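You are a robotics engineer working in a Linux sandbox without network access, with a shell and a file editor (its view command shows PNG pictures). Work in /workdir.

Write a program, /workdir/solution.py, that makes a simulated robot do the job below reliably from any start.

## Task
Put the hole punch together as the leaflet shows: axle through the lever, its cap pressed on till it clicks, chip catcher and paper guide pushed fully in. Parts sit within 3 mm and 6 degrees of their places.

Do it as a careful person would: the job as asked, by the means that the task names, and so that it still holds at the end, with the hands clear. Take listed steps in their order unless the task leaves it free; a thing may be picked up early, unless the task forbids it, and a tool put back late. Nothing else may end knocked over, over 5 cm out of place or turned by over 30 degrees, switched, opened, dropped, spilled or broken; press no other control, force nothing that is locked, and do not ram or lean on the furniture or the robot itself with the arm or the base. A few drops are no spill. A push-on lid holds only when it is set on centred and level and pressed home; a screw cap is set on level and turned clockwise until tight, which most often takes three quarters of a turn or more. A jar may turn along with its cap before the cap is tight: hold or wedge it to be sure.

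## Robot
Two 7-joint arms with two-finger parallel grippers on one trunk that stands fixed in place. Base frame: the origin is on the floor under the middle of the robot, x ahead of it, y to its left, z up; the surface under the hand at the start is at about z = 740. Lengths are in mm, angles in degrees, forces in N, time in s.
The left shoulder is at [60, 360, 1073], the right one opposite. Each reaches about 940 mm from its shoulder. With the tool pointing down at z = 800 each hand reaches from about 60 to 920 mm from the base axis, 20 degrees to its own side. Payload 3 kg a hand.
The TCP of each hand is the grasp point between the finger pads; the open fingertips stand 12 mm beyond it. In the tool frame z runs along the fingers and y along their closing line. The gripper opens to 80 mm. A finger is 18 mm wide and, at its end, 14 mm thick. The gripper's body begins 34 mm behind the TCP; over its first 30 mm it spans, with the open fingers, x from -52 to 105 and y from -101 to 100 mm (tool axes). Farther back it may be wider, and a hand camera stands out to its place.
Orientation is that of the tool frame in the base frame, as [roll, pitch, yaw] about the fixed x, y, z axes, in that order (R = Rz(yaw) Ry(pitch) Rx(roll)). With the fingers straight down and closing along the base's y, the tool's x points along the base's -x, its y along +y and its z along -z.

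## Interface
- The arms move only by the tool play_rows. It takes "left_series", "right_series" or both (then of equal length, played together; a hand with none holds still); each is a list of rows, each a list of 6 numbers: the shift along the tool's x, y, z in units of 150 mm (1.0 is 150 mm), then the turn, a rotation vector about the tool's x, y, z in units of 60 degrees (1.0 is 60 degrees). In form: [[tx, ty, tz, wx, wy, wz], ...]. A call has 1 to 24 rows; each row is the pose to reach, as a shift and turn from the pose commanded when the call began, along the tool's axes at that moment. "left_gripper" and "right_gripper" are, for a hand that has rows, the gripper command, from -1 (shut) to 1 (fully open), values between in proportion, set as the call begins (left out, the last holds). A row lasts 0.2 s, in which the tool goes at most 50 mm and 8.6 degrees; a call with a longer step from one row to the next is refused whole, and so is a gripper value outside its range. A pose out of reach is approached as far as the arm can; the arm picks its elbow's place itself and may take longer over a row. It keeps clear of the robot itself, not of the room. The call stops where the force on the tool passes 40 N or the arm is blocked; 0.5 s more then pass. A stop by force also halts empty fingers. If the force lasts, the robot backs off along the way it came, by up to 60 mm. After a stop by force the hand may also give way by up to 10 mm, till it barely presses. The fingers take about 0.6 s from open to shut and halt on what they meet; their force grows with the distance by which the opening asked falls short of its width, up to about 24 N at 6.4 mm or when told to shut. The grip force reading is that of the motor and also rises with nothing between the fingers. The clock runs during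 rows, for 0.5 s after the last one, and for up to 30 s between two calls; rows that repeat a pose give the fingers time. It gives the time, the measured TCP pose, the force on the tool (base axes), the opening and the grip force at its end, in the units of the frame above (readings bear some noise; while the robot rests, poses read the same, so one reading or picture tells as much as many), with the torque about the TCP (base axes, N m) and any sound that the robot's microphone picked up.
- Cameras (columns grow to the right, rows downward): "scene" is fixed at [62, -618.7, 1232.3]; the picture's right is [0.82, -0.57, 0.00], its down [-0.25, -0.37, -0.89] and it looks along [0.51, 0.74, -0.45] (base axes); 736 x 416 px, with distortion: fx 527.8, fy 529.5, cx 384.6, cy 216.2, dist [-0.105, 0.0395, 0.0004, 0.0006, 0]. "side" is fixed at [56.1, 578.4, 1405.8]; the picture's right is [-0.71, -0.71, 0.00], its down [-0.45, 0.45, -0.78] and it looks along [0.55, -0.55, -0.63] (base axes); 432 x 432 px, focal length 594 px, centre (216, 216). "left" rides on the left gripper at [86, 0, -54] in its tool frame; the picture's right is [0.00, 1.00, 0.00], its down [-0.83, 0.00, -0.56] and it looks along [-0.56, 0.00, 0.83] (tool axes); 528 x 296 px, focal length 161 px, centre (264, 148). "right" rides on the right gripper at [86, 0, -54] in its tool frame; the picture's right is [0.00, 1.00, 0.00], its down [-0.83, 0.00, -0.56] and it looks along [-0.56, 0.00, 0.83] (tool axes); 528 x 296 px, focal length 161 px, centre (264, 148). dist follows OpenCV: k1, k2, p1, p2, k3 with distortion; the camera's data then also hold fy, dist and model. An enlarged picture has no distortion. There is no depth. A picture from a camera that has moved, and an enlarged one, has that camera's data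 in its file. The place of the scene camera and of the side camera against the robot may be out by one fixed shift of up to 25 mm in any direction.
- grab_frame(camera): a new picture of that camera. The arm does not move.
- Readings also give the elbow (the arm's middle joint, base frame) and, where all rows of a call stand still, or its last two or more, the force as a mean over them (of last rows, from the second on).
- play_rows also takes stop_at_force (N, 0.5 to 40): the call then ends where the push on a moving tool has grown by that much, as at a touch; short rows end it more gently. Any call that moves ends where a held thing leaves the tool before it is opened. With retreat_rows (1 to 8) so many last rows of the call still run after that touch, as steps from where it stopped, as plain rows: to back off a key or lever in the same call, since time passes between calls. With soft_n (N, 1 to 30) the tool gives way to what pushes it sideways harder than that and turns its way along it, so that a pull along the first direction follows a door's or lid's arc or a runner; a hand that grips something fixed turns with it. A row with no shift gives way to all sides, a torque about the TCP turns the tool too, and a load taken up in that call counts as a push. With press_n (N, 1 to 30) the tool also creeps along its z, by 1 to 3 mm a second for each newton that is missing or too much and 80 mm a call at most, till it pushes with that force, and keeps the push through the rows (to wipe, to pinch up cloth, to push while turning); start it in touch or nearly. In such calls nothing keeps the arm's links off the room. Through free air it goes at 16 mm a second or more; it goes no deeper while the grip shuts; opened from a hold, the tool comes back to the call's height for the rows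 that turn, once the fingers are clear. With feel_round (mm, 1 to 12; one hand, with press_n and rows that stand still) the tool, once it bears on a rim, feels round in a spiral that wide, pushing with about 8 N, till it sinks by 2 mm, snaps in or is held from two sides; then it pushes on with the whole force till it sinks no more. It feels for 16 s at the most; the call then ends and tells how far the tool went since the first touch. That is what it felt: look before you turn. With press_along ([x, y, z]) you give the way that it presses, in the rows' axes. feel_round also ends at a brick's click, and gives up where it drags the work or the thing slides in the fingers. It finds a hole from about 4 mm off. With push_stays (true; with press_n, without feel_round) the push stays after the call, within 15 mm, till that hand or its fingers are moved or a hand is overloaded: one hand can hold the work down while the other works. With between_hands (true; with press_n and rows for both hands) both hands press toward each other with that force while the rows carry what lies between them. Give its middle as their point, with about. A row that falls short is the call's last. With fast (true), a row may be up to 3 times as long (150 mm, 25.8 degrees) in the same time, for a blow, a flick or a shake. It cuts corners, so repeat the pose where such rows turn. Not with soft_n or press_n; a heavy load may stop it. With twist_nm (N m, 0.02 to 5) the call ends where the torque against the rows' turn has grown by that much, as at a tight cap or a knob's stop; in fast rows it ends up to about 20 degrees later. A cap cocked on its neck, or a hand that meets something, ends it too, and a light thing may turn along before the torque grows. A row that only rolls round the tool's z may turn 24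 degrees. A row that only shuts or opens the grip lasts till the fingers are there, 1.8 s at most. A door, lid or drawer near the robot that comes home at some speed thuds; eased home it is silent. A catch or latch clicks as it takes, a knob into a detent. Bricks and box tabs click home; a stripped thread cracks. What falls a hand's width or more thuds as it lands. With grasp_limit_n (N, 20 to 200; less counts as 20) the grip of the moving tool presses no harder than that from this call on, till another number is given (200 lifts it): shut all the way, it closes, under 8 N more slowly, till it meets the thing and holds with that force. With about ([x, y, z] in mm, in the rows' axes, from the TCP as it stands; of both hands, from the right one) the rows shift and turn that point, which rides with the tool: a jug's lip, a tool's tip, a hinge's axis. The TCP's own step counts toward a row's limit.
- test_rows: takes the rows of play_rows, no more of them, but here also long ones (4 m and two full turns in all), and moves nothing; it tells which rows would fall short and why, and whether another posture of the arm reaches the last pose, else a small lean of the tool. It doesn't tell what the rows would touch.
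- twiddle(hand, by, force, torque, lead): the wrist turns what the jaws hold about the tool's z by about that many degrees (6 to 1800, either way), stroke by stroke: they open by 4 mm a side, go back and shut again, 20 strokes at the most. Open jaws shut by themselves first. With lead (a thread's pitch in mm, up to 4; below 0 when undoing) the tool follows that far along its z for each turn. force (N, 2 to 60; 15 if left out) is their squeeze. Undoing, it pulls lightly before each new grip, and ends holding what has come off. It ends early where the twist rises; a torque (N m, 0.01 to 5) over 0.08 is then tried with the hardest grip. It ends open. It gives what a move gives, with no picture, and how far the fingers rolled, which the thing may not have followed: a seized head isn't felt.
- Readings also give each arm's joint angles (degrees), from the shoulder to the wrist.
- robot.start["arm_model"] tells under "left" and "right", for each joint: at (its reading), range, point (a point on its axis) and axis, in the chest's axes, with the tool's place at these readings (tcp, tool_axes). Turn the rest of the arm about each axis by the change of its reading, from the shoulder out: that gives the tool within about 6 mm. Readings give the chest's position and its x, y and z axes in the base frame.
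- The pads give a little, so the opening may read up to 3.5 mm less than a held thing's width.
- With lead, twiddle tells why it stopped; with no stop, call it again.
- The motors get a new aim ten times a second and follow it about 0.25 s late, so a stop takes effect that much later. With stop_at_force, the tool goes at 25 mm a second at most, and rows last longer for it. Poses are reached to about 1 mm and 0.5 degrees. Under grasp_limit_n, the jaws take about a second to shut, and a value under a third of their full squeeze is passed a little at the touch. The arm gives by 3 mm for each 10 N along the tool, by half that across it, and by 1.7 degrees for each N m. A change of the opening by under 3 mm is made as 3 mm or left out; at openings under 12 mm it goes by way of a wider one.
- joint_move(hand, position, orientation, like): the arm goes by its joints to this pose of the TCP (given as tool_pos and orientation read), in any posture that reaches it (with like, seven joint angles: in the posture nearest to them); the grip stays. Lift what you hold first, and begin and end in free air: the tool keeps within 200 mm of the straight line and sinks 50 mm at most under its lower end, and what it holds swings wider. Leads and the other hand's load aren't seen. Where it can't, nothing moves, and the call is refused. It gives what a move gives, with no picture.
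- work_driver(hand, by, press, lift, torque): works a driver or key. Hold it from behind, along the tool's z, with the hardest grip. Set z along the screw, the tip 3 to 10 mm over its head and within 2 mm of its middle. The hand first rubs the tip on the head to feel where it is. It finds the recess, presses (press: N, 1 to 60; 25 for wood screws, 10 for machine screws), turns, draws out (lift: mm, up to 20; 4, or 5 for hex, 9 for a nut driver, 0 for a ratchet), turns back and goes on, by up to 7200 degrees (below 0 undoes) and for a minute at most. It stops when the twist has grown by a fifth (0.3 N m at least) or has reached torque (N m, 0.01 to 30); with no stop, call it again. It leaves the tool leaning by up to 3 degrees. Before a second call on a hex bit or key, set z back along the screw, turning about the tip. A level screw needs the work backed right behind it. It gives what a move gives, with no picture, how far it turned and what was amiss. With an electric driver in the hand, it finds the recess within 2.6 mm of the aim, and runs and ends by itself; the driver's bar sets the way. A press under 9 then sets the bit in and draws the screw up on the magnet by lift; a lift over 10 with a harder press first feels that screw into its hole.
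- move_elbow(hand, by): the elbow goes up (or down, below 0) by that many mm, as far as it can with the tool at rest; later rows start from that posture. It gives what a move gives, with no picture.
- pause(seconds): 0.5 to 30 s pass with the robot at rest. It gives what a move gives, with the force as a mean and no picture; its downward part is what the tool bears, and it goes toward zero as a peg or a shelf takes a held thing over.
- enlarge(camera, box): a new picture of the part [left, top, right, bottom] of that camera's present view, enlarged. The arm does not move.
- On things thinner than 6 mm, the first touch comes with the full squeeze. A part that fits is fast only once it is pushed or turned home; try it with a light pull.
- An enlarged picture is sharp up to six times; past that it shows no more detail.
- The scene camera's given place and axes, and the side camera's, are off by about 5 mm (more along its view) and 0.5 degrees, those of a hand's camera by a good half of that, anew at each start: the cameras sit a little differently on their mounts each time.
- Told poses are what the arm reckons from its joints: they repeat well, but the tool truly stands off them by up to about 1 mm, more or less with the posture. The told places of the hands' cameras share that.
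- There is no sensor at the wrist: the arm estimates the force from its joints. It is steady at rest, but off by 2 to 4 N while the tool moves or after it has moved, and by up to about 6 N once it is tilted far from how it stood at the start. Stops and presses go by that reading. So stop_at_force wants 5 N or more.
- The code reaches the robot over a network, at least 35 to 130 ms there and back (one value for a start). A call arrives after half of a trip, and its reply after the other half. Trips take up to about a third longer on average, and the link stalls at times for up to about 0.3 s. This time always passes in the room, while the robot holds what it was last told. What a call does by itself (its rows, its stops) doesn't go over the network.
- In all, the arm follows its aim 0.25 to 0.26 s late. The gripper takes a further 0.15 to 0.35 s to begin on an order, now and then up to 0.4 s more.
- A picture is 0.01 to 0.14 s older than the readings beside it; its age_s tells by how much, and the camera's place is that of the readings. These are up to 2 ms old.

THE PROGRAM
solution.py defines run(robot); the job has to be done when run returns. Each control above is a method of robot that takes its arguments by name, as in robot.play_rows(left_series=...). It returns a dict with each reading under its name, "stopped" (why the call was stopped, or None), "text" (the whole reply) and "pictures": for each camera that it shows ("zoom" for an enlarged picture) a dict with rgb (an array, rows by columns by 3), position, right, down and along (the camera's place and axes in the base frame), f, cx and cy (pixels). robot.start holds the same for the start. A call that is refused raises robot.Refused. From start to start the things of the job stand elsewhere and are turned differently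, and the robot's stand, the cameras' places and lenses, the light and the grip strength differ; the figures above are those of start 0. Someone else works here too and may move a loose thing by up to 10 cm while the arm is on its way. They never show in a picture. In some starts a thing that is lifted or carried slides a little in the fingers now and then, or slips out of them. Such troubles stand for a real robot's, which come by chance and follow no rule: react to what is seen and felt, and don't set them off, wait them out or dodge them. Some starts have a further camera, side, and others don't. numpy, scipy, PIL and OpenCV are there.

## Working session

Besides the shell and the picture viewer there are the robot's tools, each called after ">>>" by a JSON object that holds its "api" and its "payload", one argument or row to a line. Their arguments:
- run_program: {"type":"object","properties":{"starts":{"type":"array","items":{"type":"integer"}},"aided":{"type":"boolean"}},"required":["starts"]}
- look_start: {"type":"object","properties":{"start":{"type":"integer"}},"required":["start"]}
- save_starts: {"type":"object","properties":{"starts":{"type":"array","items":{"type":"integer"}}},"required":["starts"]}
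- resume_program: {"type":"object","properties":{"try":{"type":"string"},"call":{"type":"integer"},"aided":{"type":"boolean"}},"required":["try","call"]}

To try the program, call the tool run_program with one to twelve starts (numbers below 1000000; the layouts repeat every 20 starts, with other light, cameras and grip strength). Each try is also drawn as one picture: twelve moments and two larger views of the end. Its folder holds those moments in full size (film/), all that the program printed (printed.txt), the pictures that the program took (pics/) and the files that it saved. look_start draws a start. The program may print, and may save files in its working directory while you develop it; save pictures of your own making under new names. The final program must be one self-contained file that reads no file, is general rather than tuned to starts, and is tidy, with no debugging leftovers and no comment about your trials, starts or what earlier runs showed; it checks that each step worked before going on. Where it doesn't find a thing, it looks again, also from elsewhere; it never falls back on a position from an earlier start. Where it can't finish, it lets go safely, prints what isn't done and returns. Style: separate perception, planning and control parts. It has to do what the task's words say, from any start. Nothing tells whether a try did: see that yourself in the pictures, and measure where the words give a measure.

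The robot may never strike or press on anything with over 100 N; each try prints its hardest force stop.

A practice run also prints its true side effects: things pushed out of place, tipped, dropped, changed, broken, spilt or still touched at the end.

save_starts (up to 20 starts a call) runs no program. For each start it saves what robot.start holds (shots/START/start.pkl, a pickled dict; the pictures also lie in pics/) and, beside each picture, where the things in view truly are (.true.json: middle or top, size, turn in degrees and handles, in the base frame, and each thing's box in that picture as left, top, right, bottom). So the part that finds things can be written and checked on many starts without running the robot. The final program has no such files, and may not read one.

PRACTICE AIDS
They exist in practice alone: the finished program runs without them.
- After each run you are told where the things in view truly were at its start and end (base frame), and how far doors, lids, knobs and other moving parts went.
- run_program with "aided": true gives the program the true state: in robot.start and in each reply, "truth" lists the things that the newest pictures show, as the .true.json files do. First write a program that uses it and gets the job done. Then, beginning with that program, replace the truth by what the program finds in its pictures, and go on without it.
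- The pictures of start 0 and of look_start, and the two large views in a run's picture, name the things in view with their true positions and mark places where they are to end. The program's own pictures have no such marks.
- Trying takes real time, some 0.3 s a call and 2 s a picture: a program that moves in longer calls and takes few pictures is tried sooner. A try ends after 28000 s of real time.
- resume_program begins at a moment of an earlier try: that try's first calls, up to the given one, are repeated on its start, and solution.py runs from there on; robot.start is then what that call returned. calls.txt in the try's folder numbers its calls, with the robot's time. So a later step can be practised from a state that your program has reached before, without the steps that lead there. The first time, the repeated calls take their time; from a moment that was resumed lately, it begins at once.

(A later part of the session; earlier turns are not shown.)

```bash
cd /workdir/dev; cat src/60_job.py
```

```text
# ======================================================================================================================
# The job
# ======================================================================================================================

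STEPS = ("spring", "pin", "lever", "axle", "cap", "catcher", "guide")
ON_BOARD, SLIDING = (3, 3, 1.2, 0.15, 0.15, 1), (0.6, 0.6, 0.4, 0.05, 0.05, 0.3)
GIVE = 0.55
HOME = 1.8
SETBACKS = 14


class Assembly(Cell):
    """Picks the parts up and fits them. `frame` is the frame as the last close pictures showed it."""

    def __init__(self, robot):
        super().__init__(robot)
        self.frame = self.carried = self.last_sight = self.watcher = None
        self.last_seen, self.sightings = np.zeros(3), []

    # ---- Taking and leaving

    def pick(self, thing, plan):
        """Grips a part and lifts it, unless a last look shows it to lie the other way round."""
        arm, scene = plan.arm, self.scene
        self.park(arm.other)
        target = plan.origin @ plan.grasp
        up = unit(Z - target[:3, 1] * target[2, 1])
        arm.jaws(plan.width + SLACK + 1)
        self.travel(arm, shifted(target, 35 * up))
        view = self.picture(arm, cube(apply(thing.pose, thing.shape.corners), 6))
        body = Body(thing.shape, plan.origin, (1.5, 1.5, 0.05, 0.2, 0.2, 2))
        if body.outline(view).lengths.sum() > 30:
            body.search([view], (5, 5, 0, 0, 0, 0), np.ones(6), 1, 0.2)
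            if body.share(refine([view], [body], (1.5, 1, 0.7), view.station)) < 0.12:
                raise Setback(f"the {thing.kind} is no longer there")
        thing.pose = right_way_round([view], body.pose, body.pose) if thing.kind == "cap" else body.pose
        if thing.pose is not body.pose:
            return
        target = body.pose @ plan.grasp
        arm.line(shifted(target, 20 * up))
        stopped = arm.reach(target, 5, stop_at_force=8)
        if gap(arm.tool, target)[0] > 2.5:
            if stopped:
                tips = fingers_shape(round(arm.opening)).skin(1.5)
                scene.bumps = np.vstack([scene.bumps, apply(arm.tool, tips[tips[:, 2] > 11])])
            else:
                arm.shunned.append(target)
            raise Setback(f"the fingers do not get down to the {thing.kind}")
        grip = inverse(shifted(target, (arm.tool - target)[:3, 3])) @ body.pose
        grip[1, 3] = inverse(plan.grasp)[1, 3]
        arm.jaws(0)
        if not plan.narrowest < arm.opening < plan.width + 2:
            arm.jaws(plan.width + SLACK)
            raise Setback(f"the {thing.kind} is not gripped")
        scene.things.remove(thing)
        scene.forgive()
        arm.load, self.carried = Body(thing.shape, grip, IN_HAND, arm.hand), (thing, plan)
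        self.last_sight, self.sightings = self.picture(arm, cube(apply(arm.tool @ grip, thing.shape.corners), 15)), []
        if arm.shift(30 * Z, 8):
            raise Setback(f"the {thing.kind} did not come up")

    def let_go(self):
        thing, plan = self.carried
        arm = plan.arm
        thing.pose = arm.tool @ arm.load.pose
        self.scene.things.append(thing)
        self.carried = arm.load = arm.way_out = None
        arm.jaws(plan.width + SLACK - 2)
        arm.shift(40 * Z, 10)

    def put_down(self, target):
        arm = self.carried[1].arm
        self.travel(arm, shifted(target, 20 * Z))
        arm.line(shifted(target, 0.3 * Z), 3, stop_at_force=6)
        self.let_go()

    def make_room(self, thing):
        """Slides the frame away from a part that lies too close to it to be gripped."""
        drag = plan_drag(self.scene, self.arms, thing)
        if drag is None:
            self.scene.dismiss(thing)
            raise Setback(f"the {thing.kind} cannot be gripped")
        arm, tool, shift = drag
        self.park(arm.other)
        arm.jaws(WALL_OPENING)
        self.travel(arm, shifted(tool, 40 * Z))
        arm.way_out = arm.tool
        if arm.reach(tool, 5, stop_at_force=8):
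            raise Setback("the fingers do not get down to the frame")
        arm.jaws(0)
        arm.shift(shift, 3, stop_at_force=14)
        arm.jaws(WALL_OPENING)
        self.scene.move_frame(shifted(self.scene.frame, (arm.tool - tool)[:3, 3]))
        arm.way_out = shifted(arm.tool, 40 * Z)

    # ---- Fitting

    def track_frame(self, views, trusted, again=False):
        """Fits the frame to close pictures, and returns them with their cameras corrected."""
        self.frame = Body(SHAPES["frame"], *((self.frame.pose, SLIDING) if again else (self.scene.frame, ON_BOARD)))
        self.frame.search(views, (14, 14, 0, 0, 0, 4.5), np.full(6, 1.5), 1.5, 0.5 if again else 0.05)
        views = refine(views if again else register(views, self.frame, trusted), [self.frame], (3, 2, 1.2), trusted)
        if self.frame.share(views) < 0.22:
            raise Setback("the frame is not where it was")
        before = [place for _, place in self.scene.solids()]
        self.scene.move_frame(self.frame.pose)
        for view in views:
            view.blockers = [item for item in view.blockers if not any(item[1] is old for old in before)] + self.scene.solids()
        return views

    def measure(self, arm, views, again=False):
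        """Fits the frame and the part in the hand to pictures of both, of which the first is that hand's own.

        When it is done again, the other hand has not moved since, and its camera's pose is known from the last time.
        """
        for view in views:
            if again and view.station is not arm.station:
                view.camera = self.watcher
        views = self.track_frame(views, arm.station, again)
        (thing, plan), load, expected, fits = self.carried, arm.load, arm.load.pose, []
        slid = load.has_slid(self.last_sight, views[0])
        earlier, frame = [] if slid else self.sightings, self.frame.pose
        for slip in (0.02 if again else 0.4, 1, 2.5)[:2 + slid]:
            for load.pose, load.spreads in grip_guesses(thing.kind, load, expected, views, slip, not again):
                self.frame.pose = frame
                corrected = refine(views, [self.frame, load], (2, 1.5, 1, 0.7, 0.5), arm.station)
                borne_out, length = load.support(corrected)
                merit = (borne_out + 0.35 * length * load.share(earlier)) / (1 + 0.1 * slip)
                merit -= (slip >= 1) * (20 if again or not slid else 3)
                fits.append((merit, borne_out / length, load.pose, self.frame.pose, corrected))
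        _, share, load.pose, self.frame.pose, views = max(fits, key=lambda fit: fit[0])
        self.last_sight, self.watcher = views[0], views[-1].camera
        self.sightings = earlier if again and not slid else views
        if slid and share < 0.13 and not again:
            load.pose = expected
            raise Setback(f"the {thing.kind} is not in the hand as it should be")
        if slid and pad_insets(apply(load.pose, plan.contact)).max() < 1.5:
            raise Setback(f"the {thing.kind} is about to slip out of the fingers")

    def tool_on(self, place, like=None):
        """The tool pose that holds the carried part at a pose on the frame."""
        thing, plan = self.carried
        return tool_for(thing.kind, plan.arm.load.pose, self.frame.pose @ place, plan.arm.tool if like is None else like)

    def tool_at(self, distance, like=None):
        """The tool pose that holds the carried part at a distance from home."""
        return self.tool_on(self.carried[1].seat.before(distance), like)

    def line_up(self):
        """Takes the carried part through the stages of its seat with both cameras on it; tells whether it went in."""
        thing, plan = self.carried
        arm, helper, seat = plan.arm, plan.arm.other, plan.seat
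        self.frame = Body(SHAPES["frame"], self.scene.frame, ON_BOARD)
        focus = apply(self.frame.pose, seat.mouth(helper.side))

        def pictures(camera):
            held = apply(arm.tool @ arm.load.pose, thing.shape.corners)
            if thing.kind in ("spring", "pin"):
                zones = [np.vstack([held, cube(focus, 32)])]
            elif camera is arm:
                zones = [np.vstack([held, cube(focus, 50)])]
            else:
                zones = [np.vstack([held, cube([focus, apply(self.frame.pose, 30 * Z)], 45)]), cube(focus, 28)]
            return [self.picture(camera, zone) for zone in zones]

        self.travel(arm, self.tool_at(seat.stages[0], plan.goal @ plan.grasp))
        views = pictures(arm)
        subjects = [(self.frame.shape, self.frame.pose, 35), (thing.shape, arm.tool @ arm.load.pose, 65)]
        for _ in self.tour(helper, focus, subjects, 190, [views[0].camera[:3, 3]], self.frame.pose[:3, :3] @ seat.way):
            views += pictures(helper)
        self.measure(arm, views)
        last = self.tool_at(plan.short)
        if gap(arm.load.pose, inverse(plan.grasp))[1] > 8 and np.isinf(Terrain(self.scene).hand_costs(last, plan.width + 6)[0]):
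            raise Setback(f"the {thing.kind} has slid in the fingers")
        arm.way_out = self.tool_at(seat.stages[0])
        for stage, nearer in zip(seat.stages, seat.stages[1:]):
            arm.reach(self.tool_at(stage))
            for place in seat.path(stage, nearer):
                if arm.reach(self.tool_on(place), 4, stop_at_force=8) and gap(arm.tool, self.tool_at(nearer))[0] > 2:
                    return False
            self.measure(arm, pictures(arm) + pictures(helper), again=True)
            if seat.offsets(inverse(self.frame.pose) @ arm.tool @ arm.load.pose)[0] > nearer + 3:
                return False
        return True

    def insert(self):
        """Takes the carried part to its seat and lets it go there."""
        thing, plan = self.carried
        arm, seat = plan.arm, plan.seat
        if not any(self.line_up() for _ in range(3)):
            raise Setback(f"the {thing.kind} does not go in")
        if seat.brace:
            arm.reach(self.tool_at(seat.stages[-1]))
            self.brace(arm.other, seat, self.tool_at(plan.short))
            if plan.short:
                arm.line(self.tool_at(plan.short), 5, stop_at_force=15)
            else:
                thing.clicked = self.push(arm, self.tool_at(0), seat)
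        self.let_go()
        thing.seat, thing.short = seat, max(seat.offsets(inverse(self.frame.pose) @ thing.pose)[0], 0)
        self.scene.move_frame(self.frame.pose)

    def touch(self, arm, point, direction, opening, short, without=(), other_goal=None):
        """Brings the fingertips to a distance from where they would bear on an upright face, and returns that pose."""
        other = arm.other
        goals = np.array([other.tool, other.tool if other_goal is None else other_goal])
        other_balls = other.kinematics.balls(other.kinematics.solve(goals, other.angles)[0])
        target = plan_touch(arm, Terrain(self.scene, without), point, direction, opening, other_balls)
        if target is None:
            raise Setback("there is no room for the fingers")
        arm.withdraw()
        arm.jaws(opening)
        self.travel(arm, shifted(target, -(short + 10) * direction))
        arm.way_out = arm.tool
        arm.reach(shifted(target, -short * direction), 3, stop_at_force=8)
        return target

    def brace(self, arm, seat, other_goal=None):
        point, opening = seat.brace
        against = -self.frame.pose[:3, :3] @ seat.way
        self.touch(arm, apply(self.frame.pose, point), against, opening, 0.5, other_goal=other_goal)

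    def push(self, arm, home, seat):
        """Pushes toward the tool pose at which a part is home, and on against the other hand; tells whether it clicked."""
        way = self.frame.pose[:3, :3] @ seat.way
        arm.line(shifted(home, -6 * way), 8, stop_at_force=17)
        clicked, give = arm.clicked(), GIVE * seat.force * way
        return arm.press((home - arm.tool)[:3, 3] + give, -give, seat.force) or clicked

    def press_home(self, thing):
        """Pushes a part that sticks out of the frame with the fingertips, while the other hand holds against it."""
        seat = thing.seat
        arm = next(arm for arm in self.arms if arm.hand in seat.hands)
        end = apply(self.frame.pose @ seat.pose, GRIPS[thing.kind][0][0][:3, 3] * (0, 1, 1) + thing.shape.corners[:, 0].max() * X)
        self.park(arm)
        self.brace(arm.other, seat)
        home = self.touch(arm, end, self.frame.pose[:3, :3] @ seat.way, 0, max(thing.short, 0) + 3, [thing])
        thing.clicked = self.push(arm, home, seat) or thing.clicked
        thing.short = 0.0
        for hand in (arm, arm.other):
            hand.withdraw()

    def examine(self, thing, least_share=0.22, looks=2):
        """Looks whether a fitted part is on its seat and how far from home; if it is not, it counts as loose."""
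        scene, seat, eyes = self.scene, thing.seat, []
        depths = np.arange(-1, 2) if thing.kind == "spring" else np.arange(-6, max(seat.stages[:3][-1], thing.short + 10))
        for _ in range(looks):
            end = apply(thing.pose, GRIPS[thing.kind][0][0][:3, 3])
            arm = self.nearer_arm(end)
            mouth = apply(scene.frame, seat.mouth(arm.side))
            subjects = [(thing.shape, thing.pose, 50), (SHAPES["frame"], scene.frame, 50)]
            zone = np.vstack([cube(mouth, 40), cube(end, 25)])
            views = self.two_views(arm, (mouth + end) / 2, subjects, zone, 190, eyes)
            views = self.track_frame(views, views[0].station)
            body = Body(thing.shape, self.frame.pose @ seat.pose, (1, 1, 1, 1.5, 1.5, 1.5))
            body.choose(views, np.array([self.frame.pose @ seat.before(depth) for depth in depths]), 1.2,
                        np.exp(-0.2 * np.minimum(np.abs(depths - thing.short) / 5, 1)))
            thing.share = body.share(refine(views, [body], (2, 1.5, 1, 0.7), views[0].station))
            short, aside = seat.offsets(inverse(self.frame.pose) @ body.pose)
            if thing.share > least_share and aside < 3 and (seat.brace or thing.kind == "spring" or abs(short) < 2.8):
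                thing.short = short if seat.brace else 0.0
                thing.pose = self.frame.pose @ seat.before(thing.short)
                return
            eyes = [view.camera[:3, 3] for view in views]
        thing.seat, thing.pose = None, body.pose
        raise Setback(f"the {thing.kind} is not on its seat")

    def secure(self, thing):
        """Checks a fitted part, and presses it home if it is to be pushed and is not."""
        self.examine(thing)
        for presses in range(3):
            silent = thing.kind == "cap" and not thing.clicked and not presses
            if not thing.seat.brace or (thing.short < HOME and not silent):
                return
            self.press_home(thing)
            self.examine(thing)
        if thing.short >= HOME:
            raise Setback(f"the {thing.kind} does not go home")

    def fell_into_place(self, kind):
        """Looks whether a part that was lost sits on a free seat."""
        for seat in self.scene.free_seats(kind):
            thing = Thing(kind, self.scene.frame @ seat.pose)
            thing.seat = seat
            self.scene.things.append(thing)
            try:
                self.examine(thing, 0.3, 1)
            except Setback:
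                self.scene.things.remove(thing)
            else:
                self.secure(thing)
                return True
        return False

    def locate(self, kind):
        """A loose part of this kind, seen from close by, or None if it turns out to be on its seat."""
        thing = self.confirm(kind)
        if thing is None:
            self.survey()
            thing = self.confirm(kind)
        if thing is None and self.fell_into_place(kind):
            return None
        for spot in hiding_places(self.scene, self.last_seen):
            if thing is None:
                self.search_at(spot, kind)
                thing = self.confirm(kind)
        if thing is None:
            self.scene.forgive()
            raise Setback(f"no {kind} is to be found")
        return thing

    def fit(self, kind):
        """Takes a part one leg of its way: to its seat, or to a place where it can be gripped better."""
        thing = self.locate(kind)
        if thing is None:
            return
        self.last_seen = thing.middle
        plan = plan_transfer(self.scene, self.arms, thing, self.scene.free_seats(kind))
        if plan is None:
            self.make_room(thing)
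            return
        self.pick(thing, plan)
        if self.carried and plan.seat:
            self.insert()
            self.secure(thing)
        elif self.carried:
            self.put_down(plan_rest(self.scene, plan.arm, kind) if plan.goal is None else plan.goal @ plan.grasp)

    # ---- The whole job

    def clear_hands(self):
        """Puts down what is carried and takes both hands away."""
        if self.carried:
            thing, plan = self.carried
            if plan.arm.opening < plan.narrowest:
                self.carried = plan.arm.load = None
                self.last_seen = plan.arm.tool[:3, 3]
            plan.arm.withdraw()
            self.park(plan.arm.other)
            if self.carried:
                self.put_down(plan_rest(self.scene, plan.arm, thing.kind))
        for arm in sorted(self.arms, key=lambda arm: -arm.tool[2, 3]):
            self.park(arm)

    def missing(self):
        return [kind for kind in STEPS for _ in range(KIT[kind] - len(self.scene.fitted(kind)))]

    def work(self):
        """Takes stock, checks the parts that nothing holds in yet, and fits the rest."""
        if self.scene.board is not None:
            self.clear_hands()
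        self.survey()
        step = STEPS.index((self.missing() or STEPS[-1:])[0])
        for kind in STEPS[max(step - 1, 0):step + 1]:
            for thing in self.scene.fitted(kind):
                self.secure(thing)
        for _ in range(3 * len(self.missing())):
            if self.missing():
                self.fit(self.missing()[0])
        self.clear_hands()

    def give_up(self):
        """Lets go of everything as safely as can be, and tells what is left to do."""
        for _ in range(3 * (self.scene.board is not None)):
            with contextlib.suppress(Setback):
                self.clear_hands()
        short = [thing.kind for thing in self.scene.things if thing.seat and thing.seat.brace and thing.short >= HOME]
        print("Not done:", ", ".join(short + self.missing()) or "the last check")


def run(robot):
    assembly = Assembly(robot)
    for _ in range(SETBACKS):
        try:
            assembly.work()
        except Setback as setback:
            print(f"Setback: {setback}.")
        else:
            if not assembly.missing():
                return
    assembly.give_up()
```

```bash
cd /workdir/dev; cat src/34_grasps.py src/32_clearance.py
```

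```text
# ======================================================================================================================
# Planning: grasps and transfers
# ======================================================================================================================

# The lines on which the pads can bear, the best first: a frame at the line's middle whose y is the closing line, the
# line's length, and the part's width there. The spare ones only serve to lay a part down elsewhere.
GRIPS = {
    "spring": [(pose((10, 0, 0)), 20, 13.7)],
    "pin": [(pose((43.1, 0, 0)), 9.8, 15.7)],
    "lever": [(pose((x, 0, z)) @ turn(Y, -15), 18, width) for x, z, width in ((67, 8.7, 34), (82, 12.6, 34), (116, 22.4, 36.6))],
    "axle": [(pose((141.2, 0, 0)), 15, 17.9)],
    "cap": [(pose((8.4, 0, 0)), 16.8, 17.8)],
    "catcher": [(pose((123, 0, 14)), 15.8, 30.4)],
    "guide": [(pose((137.4, 0, 15)), 12.8, 21.4)],
}
SPARE_GRIPS = {
    "spring": [(pose((10, 0, 0)) @ turn(Z, 90), 10, 20)],
    "lever": [(pose((19.6, y, 6)) @ turn(Z, 90), 20, 65) for y in (-40, 40)],
    "axle": [(pose((95, 0, 0)), 20, 7.8)],
    "catcher": [(pose((85, 0, 6)), 20, 30.6)] + [(pose((123.1, 0, 21)) @ turn(Z, a), 28, 15.8) for a in (-90, 90)],
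    "guide": [(pose((85, 0, 6)), 20, 13.1)] + [(pose((137.4, 0, 22)) @ turn(Z, a), 20, 12.8) for a in (-90, 90)],
}
SLACK = 11.0
RIGHTING = 25
COST = operator.attrgetter("cost")


class Seat:
    """Where a part belongs on the frame, and how it gets there.

    It is lined up at each of the `stages`, distances from home of which at most two leave it clear of the frame, and
    may be let go as far as `short` from home. `brace` is where the other hand's fingertips hold the frame against the
    push of `force` newtons, and their opening. `feints` (distance, x, y, roll) take it past one wall at a time.
    """

    def __init__(self, place, way, stages, hands=("left", "right"), short=0, brace=None, force=0, span=0, feints=()):
        self.pose, self.way, self.stages, self.hands = place, way, stages, hands
        self.short, self.brace, self.force, self.span, self.feints = short, brace, force, span, feints

    def mouth(self, side):
        """Where the part enters the frame; of a seat that spans the frame, the end on this side."""
        return self.before(self.stages[:2][-1])[:3, 3] + side * self.span * (Y - Z / 3)

    def before(self, distance):
        return shifted(self.pose, -distance * self.way)

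    def path(self, start, end):
        """The poses by which a part goes from one distance to a smaller one."""
        return [shifted(self.before(distance), (x, y, 0)) @ turn(X, roll)
                for distance, x, y, roll in self.feints if start > distance > end] + [self.before(end)]

    def offsets(self, place):
        """How far a part at a pose on the frame is from home along the way, and how far beside the way."""
        offset = (self.pose - place)[:3, 3]
        return offset @ self.way, np.linalg.norm(np.cross(offset, self.way))


PAST_CHEEKS = [(33, 0, -1.2, 4), (26.5, 0, -1.2, 4), (26.5, 0, 2.3, 4), (21, 0, 1.5, 0)]
INTO_CRADLE = [(9, -1.2, 0, 0), (4.3, -1.2, 0, 0), (4.3, 1.2, 0, 0), (1.5, 1.2, 0, 0)]
SEATS = {
    "spring": [Seat(pose((15, y, 44.6)) @ UPRIGHT, -Z, (20, 8, 0.5)) for y in (-40, 40)],
    "pin": [Seat(pose((15, y, 26.2)) @ UPRIGHT, -Z, (55, 43, 23, 0.5)) for y in (-40, 40)],
    "lever": [Seat(pose((57, 0, 79.1)) @ turn(Z, 180), -Z, (46, 34, 11, 0.3), span=50, feints=PAST_CHEEKS + INTO_CRADLE)],
    "axle": [Seat(pose((57, 72.6, 79.1)) @ turn(Z, -90), Y, (151, 139, 118), ("right",), 0, ((57, 61, 79), 18), 18)],
    "cap": [Seat(pose((57, 62, 78.6)) @ turn(Z, 90), -Y, (28,), ("left",), 0, ((57, -76.8, 79), 0), 30)],
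    "catcher": [Seat(pose((15, 54.2, 4.4)) @ turn(Z, -90), Y, (132, 120, 101), ("right",), 45, ((6, 61, 15), 16), 27)],
    "guide": [Seat(pose((-43.4, -29.5, 4.4)) @ turn(Z, 90), -Y, (108, 96, 77), ("left",), 0, ((-45, -61, 15), 16), 27)],
}


def pad_insets(points):
    """How far points, given in the tool's frame, lie inside the rim of the finger pads."""
    return np.min([9 - np.abs(points[..., 0]), 12 - points[..., 2], points[..., 2] + 7], axis=0)


class Grasps:
    """Grasps of a part that differ only by a shift: a tool pose in the part's frame, the shifts, and their costs."""

    SHIFTS = np.array([(x, 0, z) for x in range(-6, 11, 2) for z in range(11)], float)

    def __init__(self, kind, rank, grip, angle, yaw):
        line, length, self.width = grip
        self.spare = rank >= len(GRIPS[kind])
        self.tool = line @ turn(Y, angle) @ hand_pose((0, 0, 0), yaw)
        self.shifts = self.SHIFTS * (1, 1, 1 if abs(angle) <= 90 else -1) @ line[:3, :3].T
        back, shifts = inverse(self.tool), (self.shifts @ self.tool[:3, :3])[:, None]
        self.contact = apply(line, np.outer(np.linspace(-0.5, 0.5, 21) * length, X))
        inset = pad_insets(apply(back, self.contact) - shifts)
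        bearing = np.clip(inset / 4, 0, 1).mean(axis=1) * length
        self.costs = np.where(bearing > 2.5, 8 / np.maximum(bearing, 1), np.inf) - 0.01 * inset.max(axis=1) + 0.6 * rank
        layers = (1,) if kind in ROUND else (1, 0.6, 0.2)
        skin = apply(back, np.vstack([SHAPES[kind].skin(7.0) * (1, layer, 1) for layer in layers]))
        for shape, margin in ((fingers_shape(round(self.width + 6)), 1), (SHAPES["palm"], 4), (SHAPES["camera"], 4)):
            near = skin[shape.distance(skin) < 20]
            if len(near):
                self.costs[shape.distance((near - shifts).reshape(-1, 3)).reshape(len(shifts), -1).min(axis=1) < margin] = np.inf


@functools.cache
def grasps_of(kind):
    angles = np.arange(-90, 91, 11.25) if kind in ROUND else np.arange(-180, 180, 15)
    grips = enumerate(GRIPS[kind] + SPARE_GRIPS.get(kind, []))
    families = [Grasps(kind, rank, grip, angle, yaw) for rank, grip in grips for angle in angles for yaw in (0, 180)]
    return [family for family in families if np.isfinite(family.costs).any()]


def spins(kind, place):
    return [levelled(kind, place) @ turn(X, spin) for spin in range(0, 360, 18)] if kind in ROUND else [place]


def equivalents(kind, place):
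    """The poses in which a part would look the same."""
    return spins(kind, place) + [end_for_end(kind, spun) for spun in spins(kind, place) if kind == "spring"]


def rate_holds(arm, terrain, kind, places, approach=STILL):
    """For every grasp, the cost of holding the part at the best of these places, and which place that is.

    The hand also has to fit at the places moved by each shift of the approach.
    """
    families = grasps_of(kind)
    table = np.full((len(places), len(families), len(Grasps.SHIFTS)), np.inf)
    least = np.full(len(families), np.inf)
    tools = np.array(places)[:, None] @ np.array([family.tool for family in families])
    chosen = np.argwhere((tools[..., 2, 2] < -0.35) & (np.abs(tools[..., 2, 1]) < 0.4))
    if len(chosen):
        candidates = tools[tuple(chosen.T)]
        costs = reach_costs(arm, candidates, terrain) + 2 * np.abs(candidates[:, 2, 1])
        for (i, j), cost in zip(chosen[costs.argsort()], np.sort(costs)):
            if cost < least[j] + 0.1:
                usable = np.isfinite(families[j].costs)
                shifts = families[j].shifts[usable] @ places[i][:3, :3].T
                table[i, j, usable] = cost + np.max([terrain.hand_costs(
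                    shifted(tools[i, j], back), families[j].width + SLACK, shifts) for back in approach], axis=0)
                least[j] = table[:, j].min()
    return table.min(axis=0), table.argmin(axis=0)


@dataclasses.dataclass
class Transfer:
    """How an arm takes a part from its origin to a goal, with the tool at `grasp` in the part's frame.

    The fingers meet the part at `width`, along the points of `contact`, and may turn it until they are at `narrowest`.
    """

    arm: object
    cost: float
    width: float
    narrowest: float
    grasp: np.ndarray
    origin: np.ndarray
    goal: np.ndarray = None
    seat: Seat = None
    short: float = 0.0
    contact: np.ndarray = None


def best_transfer(arm, kind, origins, goals, takes, gives, seat=None, short=0.0):
    """An arm's best way of taking a part from one of its equivalent poses to one of several others."""
    families = grasps_of(kind)
    costs = np.array([family.costs for family in families]) + takes[0] + gives[0]
    best = np.unravel_index(costs.argmin(), costs.shape)
    family = families[best[0]]
    return Transfer(arm, costs[best], family.width, family.width - 4.5, shifted(family.tool, family.shifts[best[1]]),
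                    origins[takes[1][best]], goals[gives[1][best]], seat, short, family.contact)


def pinches(points):
    """Where the fingers can close on a small part whose skin is given in the tool's axes: TCPs, width and costs."""
    for x in np.arange(points[:, 0].min(), points[:, 0].max() + 1, 4):
        band = points[np.abs(points[:, 0] - x) < 8]
        low, high = band[:, 1].min(), band[:, 1].max()
        contacts = np.array([band[np.abs(band[:, 1] - side) < 0.7].mean(axis=0) for side in (low, high)])
        skew = np.linalg.norm((contacts[0] - contacts[1])[::2]) / (high - low)
        inset = 9 - np.abs(contacts[:, 0] - x).max()
        depths = np.array([-2.0, 0, 1.5, 3, 5][0 if high - low > 13 and skew < 0.1 else 2:])
        if skew < 0.5 and high - low < 80 - SLACK:
            tcps = np.array([(x, (low + high) / 2, contacts[:, 2].max() + depth - 12) for depth in depths])
            yield tcps, high - low, 5 * skew + 2 / inset + 1.2 * np.maximum(3 - depths, 0) ** 1.3 / 2


def plan_pinch(arms, terrain, thing):
    """A makeshift grasp that does for lifting a small part out of a tight place, or None."""
    skin = apply(thing.pose, thing.shape.skin(1.5))
    tools = np.array([hand_pose(thing.middle + 8 * Z, yaw, tilt) @ turn(X, roll)
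                      for yaw in range(0, 360, 15) for tilt in (-40, -25, -12, 0, 12, 25, 40) for roll in (-14, 0, 14)])
    reach = np.array([reach_costs(arm, tools, terrain) for arm in arms]) + 4 * np.abs(tools[:, 2, 1])
    best, least = None, np.inf
    for i in reach.min(axis=0).argsort():
        rotation, effort = tools[i, :3, :3], reach[:, i].min()
        for tcps, width, costs in pinches(skin @ rotation) if effort < least else ():
            if effort + costs.min() < least:
                tcps = tcps @ rotation.T
                costs = effort + costs + terrain.hand_costs(pose(tcps[0], rotation), width + SLACK, tcps - tcps[0])
                if costs.min() < least:
                    least, grasp = costs.min(), inverse(thing.pose) @ pose(tcps[costs.argmin()], rotation)
                    best = Transfer(arms[reach[:, i].argmin()], least, width, 2.0, grasp, thing.pose)
    return best


def resting_poses(scene, terrain, kind):
    """Free places at which a part can be put down to be gripped anew."""
    shape = SHAPES[kind]
    postures = [turn(Z, heading) for heading in range(0, 360, 45)] + [UPRIGHT] * (kind in ("spring", "cap"))
    for spot in terrain.flat_spots(shape.extent + 30, scene.board[:2, 3] * (1, 0.5) - (130, 0), 3):
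        for posture in postures:
            yield scene.settle(kind, pose(spot) @ posture @ pose(-shape.middle), 10 * (kind in ("pin", "axle", "lever")))


def plan_transfer(scene, arms, thing, seats):
    """How to take a part to a free seat, or else to a place from which it can go there next.

    A part that lies on its side is laid down nearly upright, and rights itself.
    """
    kind, terrain = thing.kind, Terrain(scene, [thing])
    origins = equivalents(kind, thing.pose)
    takes = {arm: rate_holds(arm, terrain, kind, origins) for arm in arms}
    endings = []
    for seat, arm in itertools.product(seats, arms):
        for short in {seat.short, seat.short / 2, 0} if arm.hand in seat.hands else ():
            goals = spins(kind, scene.frame @ seat.before(short))
            approach = np.outer(np.arange(0, seat.stages[0] - short + 15, 16), -scene.frame[:3, :3] @ seat.way)
            costs, which = rate_holds(arm, terrain, kind, goals, approach if seat.brace else STILL)
            costs[[family.spare for family in grasps_of(kind)]] = np.inf
            endings.append((arm, goals, (costs + short / 100, which), seat, short))

    def onward(places, holds):
        return min((best_transfer(arm, kind, places, goals, holds[arm], *rest) for arm, goals, *rest in endings), key=COST)

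    best = onward(origins, takes)
    least = best.cost - 2.5
    for place in resting_poses(scene, terrain, kind) if best.cost > 5 else ():
        drops = places = equivalents(kind, place)
        gives = holds = {arm: rate_holds(arm, terrain, kind, places) for arm in arms}
        if kind in ROLLS and abs(thing.pose[2, 1]) > 0.5:
            drops = [scene.settle(kind, place @ turn(X, roll), 0) for roll in (-RIGHTING, RIGHTING)]
            gives = {arm: rate_holds(arm, terrain, kind, drops) for arm in arms}
        first = min((best_transfer(arm, kind, origins, drops, takes[arm], gives[arm]) for arm in arms), key=COST)
        cost = 0.5 * first.cost + onward(places, holds).cost
        if cost < least:
            best, least = first, cost
    if best.cost > 6 and kind in SMALL:
        best = min(best, plan_pinch(arms, terrain, thing) or best, key=COST)
    return best if np.isfinite(best.cost) else None


def plan_rest(scene, arm, kind):
    """The tool pose at which an arm can best put down what it holds."""
    terrain = Terrain(scene)
    places = [alike for place in resting_poses(scene, terrain, kind) for alike in equivalents(kind, place)]
    tools = np.array(places) @ inverse(arm.load.pose)
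    tools = tools[tools[:, 2, 2] < min(-0.35, tools[:, 2, 2].min() + 0.1)]
    costs = reach_costs(arm, tools, terrain) + 2 * np.abs(tools[:, 2, 1])
    costs += np.minimum([terrain.hand_costs(tool, arm.opening + SLACK)[0] for tool in tools], 10)
    return tools[costs.argmin()]


def tool_for(kind, grip, goal, tool):
    """The tool pose that brings a part, held at `grip`, to a goal; a round part spins as little as can be from `tool`."""
    if kind in ROUND:
        held = tool @ grip
        swing = turn(np.cross(held[:3, 0], goal[:3, 0]), angle_between(held[:3, 0], goal[:3, 0]))
        goal = pose(goal[:3, 3], swing[:3, :3] @ held[:3, :3])
    return goal @ inverse(grip)


# ======================================================================================================================
# Planning: clearance
# ======================================================================================================================

STILL = np.zeros((1, 3))


class Terrain:
    """The heights of everything on the table, also widened by several margins."""

    MARGINS = (1, 3, 7, 18)
    SIZE = np.array([1000, 1400])
    FINGER_COSTS = np.array([np.inf, 0.8, 0.25, 0, 0])
    PALM_COSTS = np.array([np.inf, np.inf, 0.8, 0.25, 0])
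    PALM = np.vstack([SHAPES["palm"].skin(9.0), SHAPES["camera"].skin(7.0)])

    def __init__(self, scene, without=()):
        self.origin = np.round(scene.board[:2, 3] - self.SIZE / 2)
        self.heights = np.full(self.SIZE, scene.table, np.float32)
        np.maximum.at(self.heights, self.cells(scene.clutter), scene.clutter[:, 2])
        self.heights = cv2.dilate(self.heights, np.ones((15, 15)))
        self.heap = self.heights.copy()
        np.maximum.at(self.heights, self.cells(scene.bumps), scene.bumps[:, 2])
        for shape, place in scene.surroundings() + scene.solids(without):
            self.add(shape, place @ pose(-6 * X) if shape is SHAPES["leaflet"] else place)
        discs = [cv2.getStructuringElement(cv2.MORPH_ELLIPSE, (2 * margin + 1,) * 2) for margin in self.MARGINS]
        self.widened = np.dstack([cv2.dilate(self.heights, disc) for disc in discs])

    def cells(self, points):
        return tuple(np.moveaxis(np.clip(points[..., :2] - self.origin + 0.5, 0, self.SIZE - 1).astype(int), -1, 0))

    def add(self, shape, place):
        for planes, rings in zip(shape.planes @ inverse(place), shape.rings):
            rows, columns = (slice(c.min(), c.max() + 1) for c in self.cells(apply(place, np.vstack(rings))))
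            x, y = np.ogrid[rows, columns]
            a, b, c, d = np.unique(planes, axis=0).T[..., None, None]
            c = np.where(np.abs(c) < 1e-4, 1e-4, c)
            levels = -(a * (x + self.origin[0]) + b * (y + self.origin[1]) + d) / c
            top, bottom = np.where(c > 0, levels, np.inf).min(axis=0), np.where(c < 0, levels, -np.inf).max(axis=0)
            self.heights[rows, columns] = np.maximum(self.heights[rows, columns], np.where(top > bottom, top, 0))

    def room(self, points, shifts=STILL):
        """For each shift of the points, how many of the margins they keep from everything."""
        near = points[points[:, 2] + shifts[:, 2].min() < self.widened[self.cells(points)][:, -1]]
        moved = near + shifts[:, None]
        return (moved[..., 2:] > self.widened[self.cells(moved)]).all(axis=1).sum(axis=1)

    def heap_hides(self, points, eye):
        sights = np.linspace(points, eye, 10)[2:]
        return (sights[..., 2] < self.heap[self.cells(sights)]).any(axis=0)

    def hand_costs(self, tool, opening, shifts=STILL):
        """How tight it is for the hand at each shift of a pose; infinite where it would touch."""
        fingers = apply(tool, fingers_shape(round(opening)).skin(5.0))
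        return (self.FINGER_COSTS[self.room(fingers - 1.2 * Z, shifts)]
                + self.PALM_COSTS[self.room(apply(tool, self.PALM) - 4 * Z, shifts)])

    def flat_spots(self, radius, near, count):
        """Places with nothing round them within the radius, the nearest to a point first."""
        steps = cv2.morphologyEx(self.heights, cv2.MORPH_GRADIENT, np.ones((3, 3))) > 0.3
        free = cv2.distanceTransform((~steps).astype(np.uint8), cv2.DIST_L2, 5)[::10, ::10]
        spots = np.argwhere(free > radius) * 10 + self.origin
        for _ in range(count):
            spot = spots[np.linalg.norm(spots - near, axis=1).argmin()]
            yield np.r_[spot, self.heights[self.cells(spot)]]
            spots = spots[np.linalg.norm(spots - spot, axis=1) > 80]


def arm_gaps(arm, angles, other_balls, terrain):
    """For each posture, how far the arm keeps from the other arm's balls and its forearm from the things."""
    (balls, radii), (others, other_radii) = arm.kinematics.balls(angles, arm.load), other_balls
    apart = np.linalg.norm(balls[:, :, None] - others.reshape(-1, 3), axis=3)
    apart -= radii[:, None] + np.tile(other_radii, len(others))
    links = len(Kinematics.ARM_BALLS)
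    rims = balls[:, :links, None] + radii[:links, None, None] * np.array([-Z, X - 0.5 * Z, Y - 0.5 * Z, -Y - 0.5 * Z])
    above = rims[..., 2] - terrain.widened[terrain.cells(rims)][..., -1]
    return np.minimum(apart.min(axis=(1, 2)), above.min(axis=(1, 2)))


def reach_costs(arm, tools, terrain, other_balls=None, least_gap=12):
    """How awkward each tool pose is for the arm; the other arm is parked unless its balls are given."""
    angles, strain = arm.kinematics.postures(tools)
    gaps = arm_gaps(arm, angles, other_balls or arm.other.kinematics.balls(arm.other.parked), terrain)
    leans = np.degrees(np.arccos(np.clip(-tools[:, 2, 2], -1, 1)))
    crowding = np.where(gaps < least_gap, np.inf, 3 * np.maximum(1 - gaps / (least_gap + 70), 0) ** 2)
    for old in arm.shunned:
        strain = strain + 5 * np.exp(-np.sum(((tools - old)[:, :3] / (0.5, 0.5, 0.5, 80)) ** 2, axis=(1, 2)))
    return strain + crowding + 0.5 * (leans / 60) ** 2
```

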